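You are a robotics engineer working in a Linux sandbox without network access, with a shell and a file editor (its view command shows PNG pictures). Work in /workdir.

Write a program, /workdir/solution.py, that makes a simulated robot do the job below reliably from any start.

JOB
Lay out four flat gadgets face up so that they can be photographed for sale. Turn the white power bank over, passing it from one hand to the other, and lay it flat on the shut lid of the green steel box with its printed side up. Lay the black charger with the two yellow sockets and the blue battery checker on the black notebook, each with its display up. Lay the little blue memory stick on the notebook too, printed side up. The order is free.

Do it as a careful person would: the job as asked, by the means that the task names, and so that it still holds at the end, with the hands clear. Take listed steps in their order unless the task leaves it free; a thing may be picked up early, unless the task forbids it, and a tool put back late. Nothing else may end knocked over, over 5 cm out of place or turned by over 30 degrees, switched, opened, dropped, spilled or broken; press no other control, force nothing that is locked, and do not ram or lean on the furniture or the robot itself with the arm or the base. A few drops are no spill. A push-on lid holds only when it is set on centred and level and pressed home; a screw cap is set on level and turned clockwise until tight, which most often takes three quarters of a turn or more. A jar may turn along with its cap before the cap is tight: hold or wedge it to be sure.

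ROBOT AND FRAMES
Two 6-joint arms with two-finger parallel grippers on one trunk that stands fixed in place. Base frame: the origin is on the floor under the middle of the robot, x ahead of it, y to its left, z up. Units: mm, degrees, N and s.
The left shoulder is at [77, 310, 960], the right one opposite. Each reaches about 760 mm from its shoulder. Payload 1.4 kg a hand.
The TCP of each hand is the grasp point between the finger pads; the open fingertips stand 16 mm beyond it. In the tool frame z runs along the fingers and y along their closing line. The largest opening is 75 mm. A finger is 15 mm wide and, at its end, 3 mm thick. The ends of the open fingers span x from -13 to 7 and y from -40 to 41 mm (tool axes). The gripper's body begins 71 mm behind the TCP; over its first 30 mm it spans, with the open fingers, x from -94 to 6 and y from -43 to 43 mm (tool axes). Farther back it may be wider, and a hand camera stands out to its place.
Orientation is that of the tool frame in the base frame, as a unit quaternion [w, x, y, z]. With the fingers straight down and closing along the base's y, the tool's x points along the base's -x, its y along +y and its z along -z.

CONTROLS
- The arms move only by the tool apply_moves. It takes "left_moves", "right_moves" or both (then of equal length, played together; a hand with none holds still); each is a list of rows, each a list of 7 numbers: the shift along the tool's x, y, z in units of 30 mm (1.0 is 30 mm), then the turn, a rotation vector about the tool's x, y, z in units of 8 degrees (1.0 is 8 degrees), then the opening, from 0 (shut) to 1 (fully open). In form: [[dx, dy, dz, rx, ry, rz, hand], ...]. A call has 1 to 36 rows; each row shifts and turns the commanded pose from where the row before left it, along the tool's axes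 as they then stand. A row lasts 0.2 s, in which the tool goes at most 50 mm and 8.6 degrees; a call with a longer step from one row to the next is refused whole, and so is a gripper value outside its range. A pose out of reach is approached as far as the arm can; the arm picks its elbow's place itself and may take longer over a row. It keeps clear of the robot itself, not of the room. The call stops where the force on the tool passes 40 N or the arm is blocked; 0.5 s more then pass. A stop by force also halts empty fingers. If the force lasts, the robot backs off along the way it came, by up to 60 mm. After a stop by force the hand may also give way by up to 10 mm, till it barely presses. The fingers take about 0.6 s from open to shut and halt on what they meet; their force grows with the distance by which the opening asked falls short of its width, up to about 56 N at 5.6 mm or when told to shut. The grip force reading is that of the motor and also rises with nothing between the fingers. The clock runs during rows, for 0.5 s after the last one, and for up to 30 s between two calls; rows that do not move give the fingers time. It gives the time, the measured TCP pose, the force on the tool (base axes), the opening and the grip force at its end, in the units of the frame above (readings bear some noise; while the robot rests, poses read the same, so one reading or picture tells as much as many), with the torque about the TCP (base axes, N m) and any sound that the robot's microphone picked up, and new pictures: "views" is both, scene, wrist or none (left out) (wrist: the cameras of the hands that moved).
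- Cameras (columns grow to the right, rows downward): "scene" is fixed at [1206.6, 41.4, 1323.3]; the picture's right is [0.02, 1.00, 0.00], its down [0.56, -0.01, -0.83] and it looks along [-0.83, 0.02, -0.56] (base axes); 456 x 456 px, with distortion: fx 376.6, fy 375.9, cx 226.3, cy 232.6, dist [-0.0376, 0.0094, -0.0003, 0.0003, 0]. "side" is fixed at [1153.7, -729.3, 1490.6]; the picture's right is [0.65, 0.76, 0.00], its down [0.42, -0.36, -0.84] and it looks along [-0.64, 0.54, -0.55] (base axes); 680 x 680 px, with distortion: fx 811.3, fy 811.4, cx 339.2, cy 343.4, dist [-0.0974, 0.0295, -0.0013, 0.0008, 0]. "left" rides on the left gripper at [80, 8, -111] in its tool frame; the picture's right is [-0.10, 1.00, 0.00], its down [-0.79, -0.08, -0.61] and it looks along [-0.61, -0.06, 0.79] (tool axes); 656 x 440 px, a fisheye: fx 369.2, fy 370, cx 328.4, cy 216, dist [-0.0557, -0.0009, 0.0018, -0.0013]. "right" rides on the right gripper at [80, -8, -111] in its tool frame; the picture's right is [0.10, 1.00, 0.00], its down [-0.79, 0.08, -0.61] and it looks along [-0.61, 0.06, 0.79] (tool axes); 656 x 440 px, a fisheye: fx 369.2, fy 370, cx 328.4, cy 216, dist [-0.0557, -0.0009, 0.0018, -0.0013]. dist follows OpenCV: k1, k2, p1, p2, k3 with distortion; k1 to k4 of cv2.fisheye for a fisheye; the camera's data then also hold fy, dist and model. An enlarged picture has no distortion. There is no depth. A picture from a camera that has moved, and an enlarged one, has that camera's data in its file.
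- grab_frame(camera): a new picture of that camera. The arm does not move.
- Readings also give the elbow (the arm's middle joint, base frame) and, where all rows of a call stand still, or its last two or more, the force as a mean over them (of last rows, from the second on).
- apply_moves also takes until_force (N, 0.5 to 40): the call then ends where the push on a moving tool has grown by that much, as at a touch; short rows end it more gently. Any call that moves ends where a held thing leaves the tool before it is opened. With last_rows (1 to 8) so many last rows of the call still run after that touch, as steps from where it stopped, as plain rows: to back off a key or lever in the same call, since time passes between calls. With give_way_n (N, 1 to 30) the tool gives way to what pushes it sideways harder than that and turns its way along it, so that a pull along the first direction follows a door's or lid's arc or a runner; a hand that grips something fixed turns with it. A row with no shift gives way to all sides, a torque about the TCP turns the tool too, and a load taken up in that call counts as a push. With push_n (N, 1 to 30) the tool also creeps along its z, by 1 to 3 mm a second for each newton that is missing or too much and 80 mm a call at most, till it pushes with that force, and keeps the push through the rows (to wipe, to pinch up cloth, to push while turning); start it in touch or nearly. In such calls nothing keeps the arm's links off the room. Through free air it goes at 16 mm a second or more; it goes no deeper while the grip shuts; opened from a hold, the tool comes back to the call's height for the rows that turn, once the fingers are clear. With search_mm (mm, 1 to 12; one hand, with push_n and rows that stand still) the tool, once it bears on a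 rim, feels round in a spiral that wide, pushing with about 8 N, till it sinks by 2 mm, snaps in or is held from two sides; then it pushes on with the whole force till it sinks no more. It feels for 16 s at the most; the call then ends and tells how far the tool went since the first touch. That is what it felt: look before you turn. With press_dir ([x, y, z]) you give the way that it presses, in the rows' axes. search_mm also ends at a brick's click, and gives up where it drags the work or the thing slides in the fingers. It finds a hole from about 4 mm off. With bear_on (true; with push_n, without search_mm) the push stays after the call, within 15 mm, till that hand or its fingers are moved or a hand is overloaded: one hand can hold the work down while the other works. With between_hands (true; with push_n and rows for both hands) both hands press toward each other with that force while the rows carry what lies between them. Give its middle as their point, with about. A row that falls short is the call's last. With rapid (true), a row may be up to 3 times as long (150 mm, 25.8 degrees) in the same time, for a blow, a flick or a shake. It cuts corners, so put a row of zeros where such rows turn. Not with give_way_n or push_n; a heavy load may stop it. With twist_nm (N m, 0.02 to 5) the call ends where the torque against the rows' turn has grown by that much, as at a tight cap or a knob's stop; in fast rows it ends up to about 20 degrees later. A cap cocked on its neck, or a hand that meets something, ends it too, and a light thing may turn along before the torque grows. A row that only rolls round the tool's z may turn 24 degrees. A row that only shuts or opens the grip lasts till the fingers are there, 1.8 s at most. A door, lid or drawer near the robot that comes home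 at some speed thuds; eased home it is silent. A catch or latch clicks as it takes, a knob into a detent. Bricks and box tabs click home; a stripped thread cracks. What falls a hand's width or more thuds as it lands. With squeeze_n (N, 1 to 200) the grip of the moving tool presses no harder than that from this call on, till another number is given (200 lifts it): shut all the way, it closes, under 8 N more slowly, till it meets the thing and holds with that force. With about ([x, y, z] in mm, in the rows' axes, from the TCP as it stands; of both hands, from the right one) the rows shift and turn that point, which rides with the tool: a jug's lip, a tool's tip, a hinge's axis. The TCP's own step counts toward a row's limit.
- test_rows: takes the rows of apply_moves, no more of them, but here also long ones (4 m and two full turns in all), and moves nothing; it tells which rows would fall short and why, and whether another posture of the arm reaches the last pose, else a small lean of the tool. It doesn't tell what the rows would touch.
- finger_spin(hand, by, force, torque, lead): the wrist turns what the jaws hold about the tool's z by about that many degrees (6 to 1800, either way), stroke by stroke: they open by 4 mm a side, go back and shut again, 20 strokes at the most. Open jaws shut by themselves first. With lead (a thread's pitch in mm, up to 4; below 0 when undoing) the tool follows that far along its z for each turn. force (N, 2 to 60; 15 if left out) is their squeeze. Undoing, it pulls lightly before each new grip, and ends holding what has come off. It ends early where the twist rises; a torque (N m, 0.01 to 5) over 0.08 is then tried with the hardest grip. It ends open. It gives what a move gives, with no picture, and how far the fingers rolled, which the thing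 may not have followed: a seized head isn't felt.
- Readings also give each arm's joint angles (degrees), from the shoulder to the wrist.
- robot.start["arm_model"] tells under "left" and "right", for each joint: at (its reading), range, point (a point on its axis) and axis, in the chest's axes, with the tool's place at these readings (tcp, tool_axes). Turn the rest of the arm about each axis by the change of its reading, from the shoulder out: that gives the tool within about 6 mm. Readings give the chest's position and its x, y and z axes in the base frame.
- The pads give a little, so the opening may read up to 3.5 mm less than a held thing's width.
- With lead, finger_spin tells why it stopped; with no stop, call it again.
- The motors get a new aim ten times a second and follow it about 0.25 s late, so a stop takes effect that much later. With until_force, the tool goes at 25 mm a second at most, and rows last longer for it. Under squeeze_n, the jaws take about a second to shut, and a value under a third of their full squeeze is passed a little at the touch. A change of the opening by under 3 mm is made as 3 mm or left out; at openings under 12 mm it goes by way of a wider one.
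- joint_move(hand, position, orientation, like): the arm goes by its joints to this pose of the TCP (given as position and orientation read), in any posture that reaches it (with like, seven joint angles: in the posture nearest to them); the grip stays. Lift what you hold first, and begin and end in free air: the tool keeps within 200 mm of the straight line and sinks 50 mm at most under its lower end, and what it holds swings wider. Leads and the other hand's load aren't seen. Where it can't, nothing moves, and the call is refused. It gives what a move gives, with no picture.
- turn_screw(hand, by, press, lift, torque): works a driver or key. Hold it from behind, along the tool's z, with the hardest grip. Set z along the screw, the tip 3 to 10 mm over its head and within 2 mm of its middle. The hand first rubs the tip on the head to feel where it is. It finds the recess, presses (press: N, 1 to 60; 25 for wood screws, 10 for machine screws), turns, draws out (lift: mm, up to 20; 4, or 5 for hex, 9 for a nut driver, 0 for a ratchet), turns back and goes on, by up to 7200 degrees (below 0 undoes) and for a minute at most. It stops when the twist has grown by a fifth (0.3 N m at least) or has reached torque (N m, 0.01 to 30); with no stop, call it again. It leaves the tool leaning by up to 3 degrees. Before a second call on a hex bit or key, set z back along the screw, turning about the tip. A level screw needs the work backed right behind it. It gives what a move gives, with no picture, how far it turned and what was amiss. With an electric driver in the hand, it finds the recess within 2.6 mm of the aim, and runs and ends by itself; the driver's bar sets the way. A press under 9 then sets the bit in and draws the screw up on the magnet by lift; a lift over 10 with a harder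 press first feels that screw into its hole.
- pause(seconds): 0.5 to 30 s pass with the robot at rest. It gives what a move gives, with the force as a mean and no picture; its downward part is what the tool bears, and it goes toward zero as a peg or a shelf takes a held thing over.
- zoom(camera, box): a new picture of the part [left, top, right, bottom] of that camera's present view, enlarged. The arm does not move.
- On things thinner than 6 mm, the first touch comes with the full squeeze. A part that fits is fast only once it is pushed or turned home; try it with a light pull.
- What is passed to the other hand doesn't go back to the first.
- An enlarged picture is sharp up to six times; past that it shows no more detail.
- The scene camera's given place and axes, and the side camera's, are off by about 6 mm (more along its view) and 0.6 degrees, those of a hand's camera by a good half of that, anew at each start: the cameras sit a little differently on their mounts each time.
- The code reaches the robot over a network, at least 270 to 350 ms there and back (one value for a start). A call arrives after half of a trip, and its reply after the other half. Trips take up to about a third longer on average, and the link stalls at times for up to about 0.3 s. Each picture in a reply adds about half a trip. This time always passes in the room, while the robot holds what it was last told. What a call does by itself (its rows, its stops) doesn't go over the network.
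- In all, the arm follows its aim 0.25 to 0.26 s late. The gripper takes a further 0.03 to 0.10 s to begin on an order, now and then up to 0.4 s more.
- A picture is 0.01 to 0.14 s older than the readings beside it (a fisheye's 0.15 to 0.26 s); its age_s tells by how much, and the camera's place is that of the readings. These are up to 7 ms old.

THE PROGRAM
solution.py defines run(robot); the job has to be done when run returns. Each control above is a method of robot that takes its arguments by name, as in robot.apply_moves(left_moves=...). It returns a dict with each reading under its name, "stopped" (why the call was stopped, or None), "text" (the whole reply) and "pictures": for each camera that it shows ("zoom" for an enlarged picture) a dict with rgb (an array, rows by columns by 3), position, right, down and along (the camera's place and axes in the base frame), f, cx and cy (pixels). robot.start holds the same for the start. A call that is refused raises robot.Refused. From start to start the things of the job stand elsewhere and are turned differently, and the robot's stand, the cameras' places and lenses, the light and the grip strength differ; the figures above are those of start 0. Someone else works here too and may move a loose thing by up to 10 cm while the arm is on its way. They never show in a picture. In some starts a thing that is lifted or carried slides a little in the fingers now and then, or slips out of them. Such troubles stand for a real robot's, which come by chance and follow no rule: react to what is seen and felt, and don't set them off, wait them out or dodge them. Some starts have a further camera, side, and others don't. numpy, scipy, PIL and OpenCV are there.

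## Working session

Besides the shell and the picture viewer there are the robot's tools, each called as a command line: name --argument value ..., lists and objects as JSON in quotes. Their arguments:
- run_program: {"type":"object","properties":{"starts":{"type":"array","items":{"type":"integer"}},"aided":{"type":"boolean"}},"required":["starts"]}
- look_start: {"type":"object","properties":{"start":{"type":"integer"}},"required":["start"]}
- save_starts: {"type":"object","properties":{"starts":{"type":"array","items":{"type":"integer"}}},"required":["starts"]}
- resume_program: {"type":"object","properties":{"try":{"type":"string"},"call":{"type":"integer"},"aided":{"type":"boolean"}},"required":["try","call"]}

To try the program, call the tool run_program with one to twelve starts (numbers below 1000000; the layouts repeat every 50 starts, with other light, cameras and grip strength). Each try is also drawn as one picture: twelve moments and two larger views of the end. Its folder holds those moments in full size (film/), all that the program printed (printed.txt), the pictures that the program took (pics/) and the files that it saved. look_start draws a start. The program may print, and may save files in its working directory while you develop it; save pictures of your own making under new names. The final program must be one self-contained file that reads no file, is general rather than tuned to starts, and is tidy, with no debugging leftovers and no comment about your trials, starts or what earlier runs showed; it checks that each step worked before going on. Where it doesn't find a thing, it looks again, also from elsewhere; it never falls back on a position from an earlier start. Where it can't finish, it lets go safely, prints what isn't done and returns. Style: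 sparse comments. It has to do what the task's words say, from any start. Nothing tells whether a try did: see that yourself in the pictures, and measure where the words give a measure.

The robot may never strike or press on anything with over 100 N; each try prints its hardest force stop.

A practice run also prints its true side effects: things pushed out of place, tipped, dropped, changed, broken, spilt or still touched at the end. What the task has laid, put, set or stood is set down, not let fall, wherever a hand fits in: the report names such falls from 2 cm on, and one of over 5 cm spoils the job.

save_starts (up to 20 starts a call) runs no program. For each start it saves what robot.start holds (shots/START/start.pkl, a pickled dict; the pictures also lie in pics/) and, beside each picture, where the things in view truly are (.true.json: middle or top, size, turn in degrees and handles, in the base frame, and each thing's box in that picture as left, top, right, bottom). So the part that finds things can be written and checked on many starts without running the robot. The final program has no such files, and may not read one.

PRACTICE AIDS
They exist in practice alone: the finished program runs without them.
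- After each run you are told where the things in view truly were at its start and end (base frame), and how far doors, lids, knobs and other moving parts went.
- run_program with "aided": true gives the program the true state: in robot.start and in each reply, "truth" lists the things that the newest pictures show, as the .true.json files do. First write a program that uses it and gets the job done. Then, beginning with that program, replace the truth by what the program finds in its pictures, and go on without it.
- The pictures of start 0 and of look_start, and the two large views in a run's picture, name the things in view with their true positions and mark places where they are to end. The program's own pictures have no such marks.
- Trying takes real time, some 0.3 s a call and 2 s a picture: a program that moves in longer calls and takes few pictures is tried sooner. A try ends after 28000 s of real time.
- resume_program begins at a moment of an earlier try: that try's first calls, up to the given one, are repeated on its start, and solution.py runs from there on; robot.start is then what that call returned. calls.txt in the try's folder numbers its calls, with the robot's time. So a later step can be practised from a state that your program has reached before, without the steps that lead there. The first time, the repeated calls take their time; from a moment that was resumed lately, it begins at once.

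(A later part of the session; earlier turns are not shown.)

```bash
cd /workdir && wc -l src/*.py && cat dev/mk.sh && cat dev/z_drop.py && ls runs | tail -15
```

```text
  162 src/a_geom.py
  217 src/b_camera.py
  335 src/c_things.py
  332 src/d_world.py
  293 src/e_arm.py
  487 src/f_job.py
 1826 total
#!/bin/bash
cd /workdir; cat src/[a-f]_*.py > solution.py; [ "$1" = final ] || cat dev/z_log.py >> solution.py
[ "$1" = drop ] && cat dev/z_drop.py >> solution.py
python3 -c "import ast;ast.parse(open('solution.py').read())" && python3 -m pyflakes solution.py 2>/dev/null; wc -l solution.py

# ======== DEV: lets things go once on their way, to practise the recovery
_DROP = {}
_send2 = Arm.send
def _drop_send(s, rows):
    if not _DROP:
        rng = np.random.default_rng(int(abs(s.link.robot.start["pictures"]["scene"]["position"][0]) * 10))
        _DROP.update({k: rng.uniform(0.4, 0.95) for k in _DROP_KINDS})
    names = [f.name for f in _tb.extract_stack()]
    if s.load and _DROP.get(s.load.kind) and "travel" in names and len(rows) > 6:
        k = max(1, int(len(rows) * _DROP[s.load.kind])); _DROP[s.load.kind] = None
        _send2(s, rows[:k]); _log(f"DROP after {k} of {len(rows)} rows", s.load.kind, s.pose @ inv(s.load.grasp))
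        _send2(s, [[0, 0, 0, 0, 0, 0, 1]] * 5 + [[0, 0, 0, 0, 0, 0, 0]] * 4)
        s.command, s.bias = read_pose(s.link.reply, s.hand), np.zeros(6)
        raise Setback("DROP " + s.load.kind.name)
    _send2(s, rows)
Arm.send = _drop_send
_DROP_KINDS = GADGETS
027_start232
028_start221
029_start221
030_start233
030_start234
030_start235
030_start236
030_start237
030_start238
030_start239
030_start250
030_start251
030_start252
030_start253
030_start265
```

```bash
cd /workdir && cat src/f_job.py
```

```text
# ---------------------------------------------------------------- the job

GOALS = {CHARGER: NOTEBOOK, CHECKER: NOTEBOOK, STICK: NOTEBOOK, BANK: BOX}
KINDS = (BOX, NOTEBOOK, BANK, CHECKER, CHARGER, STICK)
MIDDLE = frame(p=(430, -60, TABLE))
SEARCH_SPOTS = grid((440, 300, 580), (-110, 110, -330, 300))
MOST_TRIES, MOST_MISSES, MOST_STEPS = 12, 3, 44
# How far from the power bank's middle two hands hold it: from opposite faces, or both from the same one.
MIDDLE_GRIP, END_GRIP = 20.5, 47


class Job:
    def __init__(self, robot):
        self.link, self.world = Link(robot), World()
        self.left, self.right = self.arms = [Arm(self.link, hand) for hand in SIDE]
        self.scene, self.scene_camera = robot.start["pictures"]["scene"], None
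        self.boxes = zoom_boxes(self.scene)
        self.face_up = {kind: kind is not BANK for kind in GOALS}
        self.fallen, self.passed = set(), False
        self.subject, self.aim, self.tries, self.misses = None, None, Counter(), Counter()

    # ---- looking

    def park(self):
        for arm in sorted(self.arms, key=lambda arm: arm.pose[2, 3]):
            if distance(arm.pose, arm.rest) > 30:
                arm.travel(self.world, arm.rest, None if arm.load else OPEN)

    def register(self, arm):
        """Ties a parked arm to the scene by the gadget that its camera sees best."""
        picture, q, camera, levelled = arm.look()
        if levelled:
            view, shifts = View(picture, camera, WORK_LOW, WORK_HIGH, 1.0), [(0, np.zeros(3))]
            for kind in set(GADGETS) & set(self.world.poses):
                known = self.world.poses[kind]
                T, fit = settle(view, self.unhidden(view, kind), kind, known, 45, 0)
                shifts.append((fit - LEAST_FIT[kind], twist(T, known)[:3]))
            margin, shift = max(shifts, key=lambda item: item[0])
            arm.learn(q, shifted(camera, shift) @ inv(arm.mount), margin > 0)

    def scene_view(self):
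        picture = self.link.zoom(self.boxes)
        if self.scene_camera is None:
            self.scene_camera = level_camera(picture, camera_of(self.scene))
        return self.without_hands(View(picture, self.scene_pose(), WORK_LOW - [60, 0], WORK_HIGH + [0, 140], 1.0))

    def scene_pose(self):
        return camera_of(self.scene) if self.scene_camera is None else self.scene_camera

    def scene_detail(self, T, radius, cell):
        """The scene camera's enlarged view of what lies round a pose."""
        spot, limit = place(inv(self.scene_pose()), T[None, :3, 3]), np.array(self.scene["rgb"].shape[1::-1])
        size = int(min(2 * radius * self.scene["f"] / spot[0, 2], *limit))
        corner = np.clip(project(self.scene, spot)[0][0] - size / 2, 0, limit - size).astype(int)
        picture = self.link.zoom([[*corner.tolist(), *(corner + size).tolist()]])
        low, high = T[:2, 3] - 1.4 * radius, T[:2, 3] + 1.4 * radius
        return self.without_hands(View(picture, self.scene_pose(), low, high, cell, T[2, 3]))

    def without_hands(self, view):
        for arm in self.arms:
            load = [corners_of(arm.load.kind, arm.pose @ inv(arm.load.grasp), 8)] if arm.load else []
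            view.seen *= 1 - view.shadow(hand_hulls(arm.pose, arm.width) + load)
        return view

    def unhidden(self, view, kind, under=()):
        """The part of a view where no other thing can stand in front of this one."""
        return view.seen * (1 - view.shadow(self.world.silhouettes(1.5, (kind, NOTEBOOK, *under))))

    def confirm(self, view, kind):
        """A thing's pose if it still lies flat about where it was, else None."""
        T = self.world.poses[kind]
        if kind in self.fallen or T[2, 2] < 0.9999:
            return None
        T, fit = settle(view, self.unhidden(view, kind, self.world.under(kind, T)), kind, T, 9, 9)
        return T if fit > LEAST_FIT[kind] + (-0.1 if kind in SUPPORTS else 0.1) else None

    def find(self, view, kind, hint):
        """Looks for a thing all over the view, on whatever it may lie."""
        world, found = self.world, []
        least = LEAST_FIT[kind] * (1 - 0.07 * self.misses[kind])
        for under in [[]] + [[s] for s in SUPPORTS if s in world.poses and kind not in SUPPORTS]:
            seen = self.unhidden(view, kind, under)
            for T, fit in candidates(view, seen, kind, world.top_of(*under) if under else TABLE):
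                if kind in PRINTS and not under:
                    rim, out = outline(kind, T, view.eye, 4)
                    fit *= min(1.0, 0.3 + 1.2 * float(mean_at(view, seen, view.tones["mat"], rim + 9 * out, 0.6)))
                if kind is NOTEBOOK:
                    fit += 0.12 * face_match(view, seen, kind, T, 2.5)
                if hint is not None:
                    fit += 0.14 if distance(T, hint) < 15 else 0.07 * (distance(T, hint) < 130)
                if world.under(kind, T) == under and T[0, 3] > world.edge and fit > least:
                    found.append((fit + 0.1 * len(under), T))
        if found:
            T = max(found, key=lambda item: item[0])[1]
            world.poses[kind] = T @ flat(0, 0, 0, 180) if kind is BOX and T[0, 0] < 0 else T

    def survey(self):
        """Finds everything anew, with the hands out of the way; what the scene camera misses, they look for."""
        self.park()
        view, world = self.scene_view(), self.world
        world.find_edge(view)
        hints, confirmed = world.poses, {kind: self.confirm(view, kind) for kind in world.poses}
        world.poses = {kind: T for kind, T in confirmed.items() if T is not None}
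        for kind in KINDS:
            if kind not in world.poses:
                self.find(view, kind, hints.get(kind))
        world.map_clutter(view)
        for arm in self.arms:
            if len(arm.shots) < 3 and not arm.load:
                self.register(arm)
        missing = [kind for kind in KINDS if kind not in world.poses and self.misses[kind] < MOST_MISSES]
        if missing:
            self.search(missing, hints)
            world.map_clutter(view)
        for kind in PRINTS:
            if kind in world.poses:
                self.check_face(self.scene_detail(world.poses[kind], 95, 0.4), kind, world.poses[kind], LEAST_PRINT[kind])

    def check_face(self, view, kind, T, least):
        """Tells from its print which side of a thing is up; it takes more to overrule what is known."""
        strength, in_view = print_strength(view, self.unhidden(view, kind, self.world.under(kind, T)), kind, T)
        doubt = 1 if kind in self.fallen else 0.4 if self.face_up[kind] else 2
        printed = strength > doubt * least
        if printed or in_view:
            self.face_up[kind] = printed

    def search(self, missing, hints):
        world = self.world
        for spot in [*(hints[kind][:2, 3] for kind in missing if kind in hints), *SEARCH_SPOTS]:
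            plan = plan_look(world, self.arms, spot)
            if plan and not set(missing) <= set(world.poses):
                arm, tool = plan
                other = self.right if arm is self.left else self.left
                if distance(other.pose, other.rest) > 30:
                    self.park()
                arm.travel(world, tool, OPEN)
                view = View(*arm.calibrate(), spot - 230, spot + 230, 1.0)
                for kind in missing:
                    if kind not in world.poses:
                        self.find(view, kind, hints.get(kind))
        self.park()
        self.misses.update(kind for kind in missing if kind not in world.poses)

    def sight(self, arm, kind, close):
        """Measures a thing with a hand's camera; gives how far it lies from where it was thought."""
        world, expected = self.world, self.world.poses[kind]
        picture, q, camera, levelled = arm.look()
        view = View(picture, camera, expected[:2, 3] - 170, expected[:2, 3] + 170, 0.5)
        slack = 11 + 1.5 * np.linalg.norm(arm.doubt(q)[:2])
        reach = slack if close else slack + 15
        seen = self.unhidden(view, kind, SUPPORTS)
        T, fit = settle(view, seen, kind, expected, reach, 7)
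        if fit < 0.88 and any(better > max(fit + 0.12, LEAST_FIT[kind]) and distance(elsewhere, T) > 8 for elsewhere, better
                              in candidates(view, seen, kind, corners_of(kind, expected)[:, 2].min(), 2)):
            raise Setback(f"the {kind.name} was moved")
        # The hand's shadow blurs how far off a plain thing is; a face that glares leaves only the near end to go by.
        sideways = close and kind in PRINTS
        if kind not in PRINTS and fit < LEAST_FIT[kind]:
            end, score = best_of(around(expected, reach, 0.75, 0, 1), lambda P: end_match(view, kind, P, kind.tone))
            if score > max(fit, 0.6):
                T, fit, sideways = end, score, True
        near = distance(T, expected) < slack + 6 * sideways
        if fit < LEAST_FIT[kind] * (0.62 if near else 0.9):
            raise Setback(f"the {kind.name} isn't where it was")
        if kind is BANK and not close:
            face_up = self.face_up[kind]
            self.check_face(view, kind, T, 0.55 * LEAST_PRINT[kind])
            if self.face_up[kind] != face_up:
                raise Setback(f"the {kind.name} lies the other way up")
        local = inv(expected) @ T
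        swing = (yaw_of(local) + 90) % 180 - 90
        T = expected @ flat(0 if sideways and near else local[0, 3], local[1, 3], 0, swing)
        if levelled:
            unmoved = near and abs(swing) < 3.5
            arm.learn(q, shifted(camera, twist(T, expected)[:3] * [unmoved, unmoved, 0]) @ inv(arm.mount), unmoved)
            T = arm.true_pose(q) @ arm.mount @ inv(camera) @ T
        world.poses[kind] = twisted(expected, twist(expected, T) * [1, 1, 0, 0, 0, 1])
        return distance(T, expected)

    def follow_support(self, arm, support):
        """Checks from the scene camera that what the load is to lie on hasn't been moved; gives its motion."""
        world, old, kind = self.world, self.world.poses[support], arm.load.kind
        view = self.scene_detail(old, 190, 0.8)
        T, fit = settle(view, self.unhidden(view, support, (kind,)), support, old, 8, 4)
        if fit < 0.55 or distance(T, old) > 6:
            view = self.scene_view()
            T, fit = settle(view, self.unhidden(view, support, (kind,)), support, old, 110, 30)
        if fit < 0.6 or distance(T, old) < 10:
            return np.eye(4)
        motion = T @ flat(0, 0, 0, 0 if (inv(old) @ T)[0, 0] > 0 else 180) @ inv(old)
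        for other in [k for k in world.poses if world.lies_on(k, support, -20)] + [support]:
            world.poses[other] = motion @ world.poses[other]
        return motion

    def sight_held(self, arm, kind, T, doubt):
        """The pose of a thing in the other hand, near T, from this hand's camera above it, and how sure that is."""
        picture, _, camera = arm.snapshot()
        view, local = View(picture, inv(T) @ camera, (-125, -75), (125, 75), 0.5, kind.size[2] / 2), np.eye(4)
        if doubt > 4:
            x, y, z, yaw = grid(spread(33, 3), spread(16, 2), spread(10, 5), spread(4, 4)).T
            local, _ = best_of(flat(x, y, z, yaw), lambda P: rim_match(view, kind, P) - distance(P, local) / 1000)
        local, support = snap(view, view.seen, kind, local, "any", [doubt] * 3 + [doubt / 2] * 3, (4, 3, 2, 1.5))
        return T @ local, support

    # ---- handling

    def approach(self, arm, kind, grasp, width, tolerance):
        """Brings the fingertips to just above a thing, by sight; gives the pose that they are to go down to."""
        world, tolerance = self.world, np.array(tolerance)
        self.aim, skip = world.poses[kind] @ grasp, (kind, *world.under(kind, world.poses[kind]))
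        arm.travel(world, over(self.aim), width)
        moved = self.sight(arm, kind, False) > 15
        if moved and not np.isfinite(world.visit_cost(arm, world.poses[kind] @ grasp[None], width, skip)[0]):
            raise Setback(f"the {kind.name} was moved")
        above = shifted(grasp, (max(0, kind.size[2] / 2 - grasp[2, 3] + 16) + 7) * UP)
        for _ in range(4):
            arm.go(world.poses[kind] @ above, tolerance)
            self.sight(arm, kind, True)
            miss = np.abs(arm.error(world.poses[kind] @ above) / tolerance).max()
            if miss < 1.3:
                break
        if miss > 3:
            raise Setback(f"the {arm.hand} hand doesn't settle over the {kind.name}")
        return world.poses[kind] @ grasp

    def pick(self, arm, kind, grasp):
        width = GRIPS[kind][0]
        tolerance = (3, min(2.5, (width - kind.size[1]) / 7), 3, 1.2, 1.2, 1.2)
        for _ in range(2):
            target = self.approach(arm, kind, grasp, width, tolerance)
            if arm.descend(target):
                break
            arm.line(shifted(target, 35 * UP))
        else:
            raise Setback(f"the fingers don't get round the {kind.name}")
        arm.set_width(0)
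        if not arm.holds(kind):
            arm.set_width(width)
            raise Setback(f"the grip on the {kind.name} missed")
        arm.take(kind, frame(grasp[:3, :3], (inv(self.world.poses[kind]) @ arm.pose)[:3, 3] * [1, 0, 1]))
        arm.line(shifted(arm.pose, 22 * UP), 6)
        arm.check_load()
        if arm.watch_load(arm.snapshot()[0]) > 7 and self.tries[kind] < MOST_TRIES / 2:
            self.let_go(arm, arm.touch_down(frame(target[:3, :3], (self.world.poses[kind] @ arm.load.grasp)[:3, 3]), 5))
            raise Setback(f"the {kind.name} slid in the fingers")

    def let_go(self, arm, aim):
        arm.release(release_width(arm.load.kind))
        arm.line(shifted(aim, 45 * UP), 9, aim)

    def lay(self, arm, target, support, insist=False):
        """Carries the load to the target pose, sets it down and draws the open hand away."""
        world, load, kind = self.world, arm.load, arm.load.kind
        tallest = max([k.size[2] for k in GOALS if k is not kind and support and world.lies_on(k, support, -20)] + [18])
        hover, self.aim = (tallest + 10) * UP, target @ load.grasp
        for _ in range(3):
            arm.travel(world, shifted(self.aim, hover))
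            arm.check_load()
            arm.watch_load(arm.calibrate()[0])
            if support:
                target = self.follow_support(arm, support) @ target
            if np.allclose(self.aim, target @ load.grasp):
                break
            self.aim = target @ load.grasp
            if not np.isfinite(reach_cost(arm, self.aim)):
                raise Setback(f"the place for the {kind.name} is out of reach")
        arm.trim(shifted(self.aim, hover), (6, 4, 6, 2, 2, 2), 1)
        arm.go(shifted(self.aim, 10 * UP), (3, 2, 3, 1.2, 1.2, 1.2), 8, 3)
        arm.check_load()
        aim = arm.touch_down(self.aim, 5)
        held_up = arm.pose[2, 3] - self.aim[2, 3]
        if held_up > 8 and not insist:
            arm.take(kind, shifted(load.grasp, held_up * UP))
            arm.line(shifted(aim, hover), 9, aim)
            raise Setback(f"the {kind.name} doesn't come down flat")
        world.poses[kind] = target
        self.fallen.discard(kind)
        self.let_go(arm, aim)

    def set_aside(self, arm, insist=False):
        kind, grasp = arm.load.kind, arm.load.grasp
        spots, _ = free_spots(self.world, arm, kind, grasp, arm.pose, MIDDLE)
        if len(spots) == 0:
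            raise Setback(f"there is no room for the {kind.name}")
        self.lay(arm, spots[0], None, insist)

    def slide(self, kind, arm, press, shift):
        """Draws a thing along the table with two fingertips on its top."""
        world = self.world
        target = self.approach(arm, kind, inv(world.poses[kind]) @ press, press_width(kind), (3, 3, 3, 1.5, 1.5, 1.5))
        arm.touch_down(target, 6)
        start = frame(target[:3, :3], arm.pose[:3, 3])
        rest = arm.drag_to(shifted(start, shift * (1 + 3 / np.linalg.norm(shift))), kind.weight)
        moved = twist(start, rest)[:3] * [1, 1, 0]
        world.poses[kind] = shifted(world.poses[kind], moved)
        arm.line(shifted(rest, 35 * UP), 9, rest)
        if np.linalg.norm(moved) < 8:
            raise Setback(f"the {kind.name} doesn't slide")

    def pass_over(self, kind):
        """The right hand holds the thing out, and the left takes it from its printed side."""
        right, left, world = self.right, self.left, self.world
        giving = flat(0, 0, 0, 0 if right.load.grasp[0, 0] < 0 else 180) @ right.load.grasp
        if self.face_up[kind]:
            taking = grasp_on(kind, -1.5 * MIDDLE_GRIP, 36, 180)
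        else:
            giving, taking = TURNED @ giving, grasp_on(kind, MIDDLE_GRIP, 25)
        meeting = plan_pass(world, kind, right, giving, left, taking)
        if meeting is None:
            raise Setback(f"there is no room to pass the {kind.name}")
        right.travel(world, meeting @ giving)
        right.trim(meeting @ giving, (5, 5, 5, 2, 2, 2), 2)
        right.check_load()
        T = right.pose @ inv(giving)
        left.travel(world, T @ taking @ frame(p=(25, 0, -95)), OPEN)
        T, _ = self.sight_held(left, kind, T, 6)
        T = self.take_over(kind, T, taking)
        right.release(OPEN)
        self.face_up[kind] = self.passed = True
        right.line(shifted(right.pose, -35 * np.sign(giving[2, 2]) * T[:3, 2] - 40 * right.pose[:3, 2]), 9)
        left.check_load()
        right.travel(world, right.rest)

    def take_over(self, kind, T, taking):
        """Shuts the left hand, by sight, on the thing that the right holds near T; gives its pose."""
        right, left = self.right, self.left
        near, tolerance = shifted(taking, (kind.size[2] + 8) * UP), np.array([3, 1, 2.5, 1.2, 1.2, 1.2])
        for _ in range(3):
            left.bias = np.zeros(6)
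            left.go(T @ shifted(near, 22 * UP), 2 * tolerance, tries=1)
            T, _ = self.sight_held(left, kind, T, 3)
            for _ in range(4):
                left.go(T @ near, tolerance, 8)
                T, support = self.sight_held(left, kind, T, 2)
                if np.all(np.abs(left.error(T @ near)) < 1.3 * tolerance):
                    break
            right.check_load()
            if support < 0.3:
                raise Setback(f"the left hand doesn't see the {kind.name}")
            held = inv(right.pose) @ T
            left.descend(T @ taking, T[:3, 2])
            if (inv(right.pose @ held) @ left.pose)[2, 3] - taking[2, 3] < 4:
                left.set_width(0)
                if left.holds(kind):
                    T = right.pose @ held
                    left.take(kind, frame(taking[:3, :3], (inv(T) @ left.pose)[:3, 3] * [1, 0, 1]))
                    left.line(left.pose)
                    return T
                left.set_width(OPEN)
        raise Setback(f"the left hand's fingers don't get round the {kind.name}")

    def recover(self):
        """Frees the hands: an empty one draws back, a full one sets its load down on the table."""
        for arm in sorted(self.arms, key=lambda arm: arm.load is not None):
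            for attempt in range(3):
                try:
                    if arm.load and not arm.holds(arm.load.kind):
                        self.fallen.add(arm.load.kind)
                        arm.release(OPEN)
                    if arm.load and attempt < 2:
                        self.set_aside(arm, attempt > 0)
                    elif arm.load:
                        self.fallen.add(arm.load.kind)
                        arm.touch_down(shifted(arm.pose, (TABLE + 25 - arm.pose[2, 3]) * UP), 8)
                        arm.release(OPEN)
                    if distance(arm.pose, arm.rest) > 30:
                        arm.set_width(min(OPEN, arm.width + 12))
                        arm.line(shifted(arm.pose, 15 * UP - 30 * arm.pose[:3, 2]))
                        arm.travel(self.world, arm.rest, OPEN)
                    break
                except Setback as setback:
                    self.note(setback)

    def note(self, setback):
        print("Setback:", setback)
        if self.aim is not None:
            self.world.shunned.append(self.aim)
        self.aim = None

    # ---- steps

    def gadget_step(self, remaining):
        world, arms = self.world, self.arms
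        plan = plan_gadget(world, arms, remaining)
        if plan is None and any(self.free_up(kind) for kind in sorted(remaining, key=self.tries.__getitem__)):
            return
        for kind in GADGETS:
            laid = kind in world.poses and kind not in remaining and self.tries[kind] < MOST_TRIES / 2
            if laid and (plan is None or plan.cost >= NO_ROOM):
                other = plan_gadget(world, arms, [*remaining, kind])
                if other and other.cost < NO_ROOM and distance(other.target, world.poses[other.kind]) > 10:
                    plan = other
        self.subject = plan.kind if plan else min(remaining, key=self.tries.__getitem__)
        if plan is None:
            raise Setback(f"there is no way to take the {self.subject.name} to the notebook")
        self.pick(plan.arm, plan.kind, plan.grasp)
        self.lay(plan.arm, plan.target, plan.support)

    def free_up(self, kind):
        """Slides a thing that no hand can well take to where one can; tells whether it did."""
        world, (grasps, own), self.subject = self.world, grasps_of(kind), kind

        def pick_cost(poses):
            return np.min([world.pick_cost(arm, kind, poses[:, None], grasps) + own for arm in self.arms], (0, 2))

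        slide = pick_cost(world.poses[kind][None])[0] > 10 and plan_slide(world, self.arms, kind, pick_cost)
        if slide:
            self.slide(kind, *slide)
        return bool(slide)

    def bank_step(self):
        world, self.subject = self.world, BANK
        turned = self.passed and self.face_up[BANK]
        arm = self.left if turned else self.right
        if turned:
            along, tilts = spread(MIDDLE_GRIP, MIDDLE_GRIP), (10, 20, 27, 34)
        elif self.face_up[BANK]:
            along, tilts = (-END_GRIP,), (40, 45)
        else:
            along, tilts = (-MIDDLE_GRIP,), (10, 20, 27, 34)
        along, tilt, azimuth = grid(along, tilts, (0, 180)).T
        grasps, own = grasp_on(BANK, along, tilt, azimuth), ((tilt - np.mean(tilts)) / 15) ** 2
        cost = world.pick_cost(arm, BANK, world.poses[BANK], grasps) + own
        if cost.min() > 3 + 2 * self.tries[BANK] and not world.under(BANK, world.poses[BANK]):
            slide = plan_slide(world, self.arms if turned else [arm], BANK,
                               lambda poses: 3 * (world.pick_cost(arm, BANK, poses[:, None], grasps) + own).min(1))
            if slide:
                return self.slide(BANK, *slide)
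        if not np.isfinite(cost.min()):
            return self.bring_in_reach(arm, BANK, grasps[own.argmin()])
        self.pick(arm, BANK, grasps[cost.argmin()])
        if not turned:
            self.pass_over(BANK)
        yaw = 0 if self.left.load.grasp[0, 0] < 0 else 180
        self.lay(self.left, world.poses[BOX] @ flat(0, 5, (BOX.size[2] + BANK.size[2]) / 2 + 1, yaw), BOX)

    def bring_in_reach(self, arm, kind, grasp):
        world, (grasps, _) = self.world, grasps_of(kind)
        picking = np.array([world.pick_cost(either, kind, world.poses[kind], grasps) for either in self.arms])
        plan = plan_relay(world, self.arms, Carry(0, kind, arm, grasp, MIDDLE), picking)
        if plan:
            self.pick(plan.arm, kind, plan.grasp)
            self.lay(plan.arm, plan.target, None)
        elif not self.free_up(kind):
            raise Setback(f"the {arm.hand} hand can't get at the {kind.name}")

    def flaw(self, kind):
        """What is still amiss with a thing's place, or None."""
        for needed in (kind, GOALS[kind]):
            if needed not in self.world.poses:
                return f"the {needed.name} wasn't found"
        if not self.world.lies_on(kind, GOALS[kind], -4):
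            return f"the {kind.name} doesn't lie on the {GOALS[kind].name}"
        if kind is BANK and not (self.passed and self.face_up[kind]):
            return "the power bank isn't turned over from hand to hand"
        return f"the {kind.name} fell and wasn't set down again" if kind in self.fallen else None

    def step(self):
        """Looks, and does the next thing; tells whether there is anything left to try."""
        self.subject = self.aim = None
        self.survey()
        todo = [kind for kind in GOALS if self.flaw(kind) and self.tries[kind] < MOST_TRIES]
        ready = [kind for kind in todo if kind in self.world.poses and GOALS[kind] in self.world.poses]
        if any(kind in GADGETS for kind in ready):
            self.gadget_step([kind for kind in ready if kind in GADGETS])
        elif ready:
            self.bank_step()
        return bool(ready) or any(max(self.misses[kind], self.misses[GOALS[kind]]) < MOST_MISSES for kind in todo)

    def run(self):
        for _ in range(MOST_STEPS):
            try:
                if not self.step():
                    break
            except Setback as setback:
                self.note(setback)
                self.recover()
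            self.tries[self.subject] += 1
        self.recover()
        flaws = [*filter(None, map(self.flaw, GOALS)), *(f"the {k.name} lies face down" for k in GOALS if not self.face_up[k])]
        print("Not done: " + "; ".join(dict.fromkeys(flaws)) if flaws else "Done: all four things lie in their places.")


def run(robot):
    Job(robot).run()
```

```bash
cd /workdir && cat src/d_world.py
```

```text
# ---------------------------------------------------------------- the room and plans in it

SHELF = [(np.eye(4), np.array([-20, -450, 798]), np.array([174, 450, 864])),
         (np.eye(4), np.array([-70, -75, 0]), np.array([75, 75, 800]))]
BOX_FITTINGS = [(np.array([-86, -94, 28]), np.array([-38, -70, 38])), (np.array([-13, -103, 0]), np.array([13, -55, 53]))]
FINGER_BALLS = np.array([[-4, 1.5, 14, 2], [5, 1.5, 13, 2], [4, 3, 0, 3], [-10, 3, 2, 3], [-22, 2, -2, 3],
                         [3, 5, -15, 5], [-30, 3, -15, 4], [-15, 6, -20, 7], [2, 7, -31, 7], [-42, 3, -31, 4],
                         [-20, 9, -40, 10], [2, 13, -52, 11], [-30, 14, -58, 13], [-62, 9, -58, 10], [-85, 5, -66, 8]])
BODY_BALLS = np.r_[grid((-83, -44, -5), (-32, 0, 32), (-84,), (13,)),
                   [[80, 0, -111, 28], [45, 0, -118, 16], [15, 0, -120, 16], [-44, 0, -125, 38], [-44, 0, -166, 48]]]
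TILTS = (-20, -10, 0, 10, 20, 27, 34, 40, 45)
# For each thing: opening to come down with, height of the fingertips over its underside, offsets along it.
GRIPS = {CHARGER: (75, 7, (-33, -15, 0, 15, 33)), CHECKER: (66, 2.5, (-26, -13, 0, 13, 26)),
         STICK: (34, 1, (-14, 0, 14)), BANK: (75, 1.5, (-40, -21, 0, 21, 40))}
RELAY_COST, NO_ROOM = 4.0, 100.0


def hand_balls(width):
    return np.concatenate([(FINGER_BALLS + [0, width / 2, 0, 0]) * [1, side, 1, 1] for side in (-1, 1)] + [BODY_BALLS])


def hand_hulls(tool, width):
    """Corner points of the gripper's body, and of each finger."""
    body = (BODY_BALLS[:, None, :3] + BODY_BALLS[:, 3:, None] * grid(*[(-0.8, 0.8)] * 3)).reshape(-1, 3)
    return [place(tool, points) for points in (body, *(finger_points(FINGER_HULL, width, side) for side in (-1, 1)))]


def body_balls(kind, T=np.eye(4)):
    low, high = bounds_of(kind)
    points = grid(np.linspace(low[0], high[0], 11), np.linspace(low[1], high[1], 6), (low[2],))
    return np.c_[place(T, points), np.zeros(len(points))]


def tip_drop(tilt):
    t = np.radians(tilt)
    return 16 * np.cos(t) + 5 * np.abs(np.sin(t))


def grasp_on(kind, along, tilt, azimuth=0):
    """The tool in a thing's axes: across its width, with the pads so far along it."""
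    height, tips = kind.size[2], GRIPS[kind][1]
    ahead = along - 3 - np.sin(np.radians(tilt)) * (15 - (height - tips) / 2)
    return flat(0, 0, 0, azimuth) @ tool_frame(stack(ahead, 0, tips + tip_drop(tilt) - height / 2), 0, tilt)


def grasps_of(kind):
    along, tilt, azimuth = grid(GRIPS[kind][2], TILTS, (0, 180)).T
    return grasp_on(kind, along, tilt, azimuth), (np.abs(tilt) / 32) ** 3 + (along / 22) ** 2


def release_width(kind):
    return min(75, np.ptp(bounds_of(kind), axis=0)[1] + 8)


def over(tool):
    """Where the hand's camera has a good view of what lies under the tool."""
    return shifted(tool, (38 + 50 * (1 + tool[..., 2, 2:3])) * UP - 22 * tool[..., :3, 2])


def shortfall(value, wanted, scale, least):
    """A cost that sets in below the wanted value and grows without bound toward the least."""
    left = np.clip((value - least) / (wanted - least), 1e-3, 1)
    return np.where(value < least, np.inf, (np.maximum(wanted - value, 0) / scale) ** 2 / np.sqrt(left))


def reach_cost(arm, tools):
    return shortfall(np.minimum(arm.room(tools), arm.room(shifted(tools, 30 * UP))), 9, 4.5, 1)


class World:
    """Where the things lie, and what else stands on the table."""

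    def __init__(self):
        self.poses, self.clutter, self.edge = {}, [], WORK_LOW[0]
        self.shunned = []   # poses of a hand at which a step has failed

    def top_of(self, kind):
        return self.poses[kind][2, 3] + kind.size[2] / 2

    def solids(self, skip=()):
        for kind, T in self.poses.items():
            if kind not in skip:
                yield (T, *bounds_of(kind))
                if kind is BOX:
                    yield from ((T, *fitting) for fitting in BOX_FITTINGS)

    def silhouettes(self, margin, skip=()):
        return [place(T, grid(*zip(low - margin, high + margin))) for T, low, high in self.solids(skip)]

    def inset(self, kind, T, support):
        """How far inside the support's edges a thing lies; below 0 it overhangs."""
        points = np.abs(corners_of(kind, inv(self.poses[support]) @ T)[..., :2])
        return (np.array(support.size[:2]) / 2 - points).min((-1, -2))

    def lies_on(self, kind, support, inset=0.0):
        if kind not in self.poses or support not in self.poses:
            return False
        T = self.poses[kind]
        return abs(T[2, 3] - kind.size[2] / 2 - self.top_of(support)) < 5 and self.inset(kind, T, support) >= inset

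    def under(self, kind, T):
        """The notebook or the box, if a thing at T has its middle over it, or its low side where it is propped."""
        foot = T @ frame(p=-np.clip(10 * T[..., 2, :3], -1, 1) * kind.size / 2)
        return [s for s in SUPPORTS if s in self.poses and kind not in SUPPORTS
                and np.all(np.abs((inv(self.poses[s]) @ foot)[..., :2, 3]) < np.array(s.size[:2]) / 2)]

    def find_edge(self, view):
        rows = ((view.tones["mat"] > 0.4) * view.seen).sum(1) / (view.seen.sum(1) + 100)
        self.edge = view.low[0] + np.argmax(np.cumsum(0.5 * np.percentile(rows, 70) - rows)[:350]) + 4

    def map_clutter(self, view):
        """Whatever hides the mat and is no known thing may stand up to 45 mm high."""
        mat = view.tones["mat"] > 0.4
        known, seen = view.shadow(self.silhouettes(7)), cv2.erode(view.seen, disc(16))
        X, Y = np.meshgrid(*(np.arange(a, b, 3.0) for a, b in zip(WORK_LOW, WORK_HIGH)), indexing="ij")
        pixels = view.pixels(stack(X, Y, TABLE))
        blocked = (X > self.edge + 8) & (sample(known, pixels) == 0) & (sample(seen, pixels) > 0.5)
        self.clutter = []
        for height in (2, 20, 42):
            blocked &= sample(mat.astype(np.uint8), view.pixels(stack(X, Y, TABLE + 0.9 * height))) == 0
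            solid = cv2.morphologyEx(blocked.astype(np.uint8), cv2.MORPH_OPEN, disc(2))
            gaps = cv2.distanceTransform(1 - solid, cv2.DIST_L2, 5) - cv2.distanceTransform(solid, cv2.DIST_L2, 5)
            self.clutter.append((TABLE + height + 3, 500 - 3 * np.minimum(gaps, 100)))

    def clearances(self, frames, balls, skip=()):
        """Least gaps from balls that ride on the frames to known solids and to clutter."""
        points, radii = place(frames, balls[:, :3]).astype(np.float32), balls[:, 3]
        known = np.where(radii > 12, points[..., 2] - TABLE, 500)
        for T, low, high in [*self.solids(skip), *SHELF]:
            beyond = np.abs((points - T[:3, 3]) @ T[:3, :3] - (low + high) / 2) - (high - low) / 2
            known = np.minimum(known, np.linalg.norm(np.maximum(beyond, 0), axis=-1) + np.minimum(beyond.max(-1), 0))
        loose = np.full(known.shape, 500.0)
        for top, nearness in self.clutter:
            aside, above = 500 - sample(nearness, ((points[..., :2] - WORK_LOW) / 3)[..., ::-1]), points[..., 2] - top
            loose = np.minimum(loose, np.hypot(np.maximum(aside, 0), np.maximum(above, 0))
                               + np.minimum(np.maximum(aside, above), 0))
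        return (known - radii).min(-1), (loose - radii).min(-1)

    def crowding(self, frames, balls, skip=()):
        known, loose = self.clearances(frames, balls, skip)
        return shortfall(known, 12, 5.5, 1.5) + shortfall(loose, 8, 8, -14)

    def shun_cost(self, tools):
        return sum(4 * np.exp(-(distance(tools, T) / 30) ** 2 - ((tools - T)[..., :3, :3] ** 2).sum((-1, -2)) / 0.15)
                   for T in self.shunned)

    def visit_cost(self, arm, tools, width, skip):
        """Cost of bringing the open hand down to each of the poses."""
        cost = reach_cost(arm, tools) + np.where(arm.room(over(tools)) < 0, np.inf, 0) + self.shun_cost(tools)
        good = np.isfinite(cost)
        if good.any():
            balls = hand_balls(width)
            cost[good] += np.maximum(self.crowding(tools[good], balls, skip), self.crowding(over(tools[good]), balls, skip))
        return cost

    def pick_cost(self, arm, kind, T, grasps, ignore=()):
        return self.visit_cost(arm, T @ grasps, GRIPS[kind][0], (kind, *self.under(kind, T), *ignore))

    def spot_cost(self, kind, poses, gap=9):
        """Cost of a thing lying at each of the poses on the table, at least a gap from the others."""
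        inside = corners_of(kind, poses)[..., 0].min(-1) - self.edge
        balls = body_balls(kind) + [0, 0, 1, 0]
        known, loose = self.clearances(poses, balls, (kind,))
        return shortfall(inside, 15, 10, 0) + shortfall(np.minimum(known, loose), gap + 13, 10, gap)


@dataclass
class Carry:
    cost: float
    kind: Kind
    arm: "Arm"
    grasp: np.ndarray
    target: np.ndarray
    support: Kind = None


def slots_of(world, kind):
    """Poses square to the notebook, in its axes, and the cost of their nearness to its edges."""
    x, y, yaw = grid(spread(96, 6), spread(66, 6), (0, 90, 180, 270)).T
    local = flat(x, y, (NOTEBOOK.size[2] + kind.size[2]) / 2, yaw)
    cost = shortfall(world.inset(kind, world.poses[NOTEBOOK] @ local, NOTEBOOK), 17, 8, -1)
    return local[np.isfinite(cost)], cost[np.isfinite(cost)]


def spacing_cost(earlier, first, later, second):
    """Cost of each pair of slots, by the room that the later thing and the fingers beside it are left."""
    a, b = corners_of(earlier, first)[:, None, :, :2], corners_of(later, second)[None, :, :, :2]
    gaps = np.maximum(a.min(2) - b.max(2), b.min(2) - a.max(2))
    sideways = np.abs(second[:, :2, 1]) > 0.5
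    finger = 10 + (earlier.size[2] - GRIPS[later][1]) / 4.5
    return shortfall((gaps - np.where(sideways, finger, 7)).max(-1), 10, 7, -5).astype(np.float32)


def plan_gadget(world, arms, remaining):
    """The next carry toward the best layout of the remaining gadgets, or None."""
    notebook, options = world.poses[NOTEBOOK], {}
    laid = [k for k in GADGETS if k in world.poses and k not in remaining]
    for kind in remaining:
        slots, cost = slots_of(world, kind)
        for other in laid:
            cost = cost + spacing_cost(other, (inv(notebook) @ world.poses[other])[None], kind, slots)[0]
        slots, cost = slots[np.isfinite(cost)], cost[np.isfinite(cost)]
        if len(slots) == 0:
            continue
        grasps, own = grasps_of(kind)
        placing = np.array([reach_cost(arm, (notebook @ slots)[:, None] @ grasps) + own + cost[:, None] for arm in arms])
        hoped = np.array([world.pick_cost(arm, kind, world.poses[kind], grasps, remaining) for arm in arms])
        total = (placing + np.minimum(hoped, RELAY_COST + 1)[:, None]).min((0, 2))
        keep = np.argsort(total)[:600]
        options[kind] = slots[keep], placing[:, keep], total[keep].astype(np.float32)
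    plans = []
    for kind, (slots, placing, _) in options.items():
        others = sorted((k for k in options if k is not kind), key=lambda k: k.size[2])
        after = [options[k][2] + spacing_cost(kind, slots, k, options[k][0]) for k in others]
        if len(others) == 2:
            pairs = spacing_cost(others[0], options[others[0]][0], others[1], options[others[1]][0])
            rest = np.array([(pairs[np.isfinite(a)] + b + a[np.isfinite(a), None]).min(initial=NO_ROOM) for a, b in zip(*after)])
        else:
            rest = after[0].min(1, initial=NO_ROOM) if others else np.zeros(len(slots))
        plans += carries_to(world, arms, kind, notebook @ slots, placing + rest[:, None])
    return min(plans, key=lambda plan: plan.cost, default=None)


def carries_to(world, arms, kind, targets, placing):
    """Carries to targets on the notebook, straight or by way of the table; placing is by arm, target and grasp."""
    grasps, _ = grasps_of(kind)
    picking = np.array([world.pick_cost(arm, kind, world.poses[kind], grasps) for arm in arms])
    plans, skip = [], (kind, NOTEBOOK)
    for straight in (True, False):
        total = placing + (picking[:, None] if straight else RELAY_COST)
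        order = np.argsort(total, axis=None)[:600]
        hands, slots, grips = np.unravel_index(order, total.shape)
        tools, gaps = targets[slots] @ grasps[grips], world.clearances(targets[slots], body_balls(kind), skip)[0]
        cost = total.ravel()[order] + shortfall(gaps, 4, 4, 1) + world.shun_cost(tools) \
            + world.crowding(tools, hand_balls(release_width(kind)), skip)
        i = cost.argmin()
        if np.isfinite(cost[i]) and not (plans and plans[0].cost < cost[i] + 0.5):
            plan = Carry(cost[i], kind, arms[hands[i]], grasps[grips[i]], targets[slots[i]], NOTEBOOK)
            plans.append(plan if straight else plan_relay(world, arms, plan, picking))
    return [plan for plan in plans if plan]


def free_spots(world, arm, kind, grasp, *near):
    """The best spots on the table for a thing that the arm holds or is to take by the grasp, and their costs."""
    x, y, azimuth = grid(np.arange(270, 560, 15), np.arange(-420, 160, 15), spread(80, 20)).T
    spots = flat(x, y, TABLE + kind.size[2] / 2, azimuth - yaw_of(grasp) + 180)
    spots = spots[np.isfinite(reach_cost(arm, spots @ grasp))]
    cost = world.spot_cost(kind, spots) + sum(distance(spots, T) for T in near) / 400
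    spots, cost = spots[np.isfinite(cost)], cost[np.isfinite(cost)]
    cost += 2 * world.visit_cost(arm, spots @ grasp, GRIPS[kind][0], (kind,))
    keep = np.argsort(cost)[:min(60, np.isfinite(cost).sum())]
    return spots[keep], cost[keep]


def plan_relay(world, arms, final, picking):
    """A carry to a free spot on the table from where the final carry can start."""
    kind = final.kind
    if not np.isfinite(picking).any():
        return None
    spots, cost = free_spots(world, final.arm, kind, final.grasp, world.poses[kind], final.target)
    grasps, own = grasps_of(kind)
    total = np.array([world.visit_cost(arm, spots[:, None] @ grasps, GRIPS[kind][0], (kind,)) + own + pick + cost[:, None]
                      for arm, pick in zip(arms, picking)])
    if not np.isfinite(total).any():
        return None
    hand, spot, grip = np.unravel_index(total.argmin(), total.shape)
    return Carry(final.cost + total.min(), kind, arms[hand], grasps[grip], spots[spot])


def plan_slide(world, arms, kind, pick_cost):
    """Arm, pose of two fingertips on a thing's top, and the shift to where pick_cost is lower; or None."""
    T, steps = world.poses[kind], spread(150, 10)
    shifts, parts = grid(steps, steps, (0,)), np.linspace(0, 1, 9)[:, None, None]
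    lengths, picks = np.linalg.norm(shifts, axis=1), pick_cost(shifted(T, shifts))
    gaps = np.minimum(*world.clearances(shifted(T, parts * shifts), body_balls(kind) + [0, 0, 1, 0], (kind,)))
    cost = picks + blur(np.minimum(picks, 12).reshape(len(steps), -1), 0.8).ravel() + lengths / 50 \
        + world.spot_cost(kind, shifted(T, shifts), 1) + shortfall((gaps[1:] - np.minimum(gaps[0], 5) + 1).min(0), 2, 2, -3)
    cost[(lengths < 12) | (picks > 0.7 * picks[lengths.argmin()])] = np.inf
    keep = np.argsort(cost)[:30]
    azimuth, tilt = grid(spread(105, 15), (-10, 0, 10, 20, 27, 34, 40)).T
    ahead = 15 * np.sin(np.radians(tilt))[:, None] * about(2, azimuth)[:, :, 0]
    presses = tool_frame(T[:3, 3] - ahead + UP * (kind.size[2] / 2 + tip_drop(tilt))[:, None], azimuth, tilt)
    tools = shifted(presses, parts[::4, ..., None] * shifts[keep, None])
    total = np.array([world.visit_cost(arm, tools, press_width(kind), (kind,)).max(0) for arm in arms])
    total += cost[keep, None] + (np.abs(tilt) / 32) ** 3
    if not np.isfinite(total).any():
        return None
    hand, shift, press = np.unravel_index(total.argmin(), total.shape)
    return arms[hand], presses[press], shifts[keep[shift]]


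def press_width(kind):
    return 0.5 * kind.size[1]


TURNED = frame(about(0, 180))


def plan_pass(world, kind, giver, giving, taker, taking):
    """Pose of a thing, low over the table, where both hands can hold it: on edge between them, or level under them."""
    lie = about(0, -90) if giving[2, 2] > 0 else about(2, 90)
    x, y, z, yaw, pitch, roll = grid(np.arange(320, 521, 40), np.arange(-140, 61, 40), np.arange(770, 1001, 20),
                                     spread(15, 15), spread(30, 15), spread(10, 10)).T
    poses = frame(about(2, yaw) @ about(1, pitch) @ about(0, roll) @ lie, stack(x, y, z))
    cost = (z - TABLE) / 40 + np.abs(x - world.edge - 110) / 60 + (yaw / 30) ** 2 + (pitch / 30) ** 2 + (roll / 20) ** 2
    for (arm, grasp), back in itertools.product(((giver, giving), (taker, taking)), (0, 80)):
        cost += shortfall(arm.room(poses @ grasp @ frame(p=-back * UP)), 14, 5, 4)
    keep = np.argsort(cost)[:1500]
    poses, cost = poses[keep], cost[keep]
    cost += shortfall(np.minimum(*world.clearances(poses, body_balls(kind), (kind,))), 35, 10, 15)
    for grasp, back in itertools.product((giving, taking), (0, 80)):
        tools = poses @ grasp @ frame(p=-back * UP)
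        cost += shortfall(np.minimum(*world.clearances(tools, hand_balls(75), (kind,))), 35, 10, 15)
    return poses[cost.argmin()] if np.isfinite(cost.min()) else None


def plan_look(world, arms, spot):
    """An arm, and a pose from which its camera has a spot on the table in view."""
    height, tilt = grid((220, 170), (-20, -10, 0, 10, 20, 30, 40)).T
    eye = place(tool_frame(stack(0, 0, height), 0, tilt), camera_mount("left")[None, :3, 3])[:, 0]
    back = eye[:, 0] + eye[:, 2] * np.tan(np.radians(tilt + 18))   # the spot shows clear of the fingers
    options = []
    for arm in arms:
        azimuth = np.degrees(np.arctan2(*(spot - arm_root(arm.hand)[:2])[::-1]))
        tools = tool_frame(np.r_[spot, TABLE] + stack(-back, 0, height) @ about(2, azimuth).T, azimuth, tilt)
        cost = reach_cost(arm, tools) + world.crowding(tools, hand_balls(75)) + (tilt / 30) ** 2 - height / 100
        cost += np.linalg.norm(spot - arm_root(arm.hand)[:2]) / 500
        options.append((cost.min(), arm, tools[cost.argmin()]))
    cost, arm, tool = min(options, key=lambda option: option[0])
    return (arm, tool) if np.isfinite(cost) else None
```

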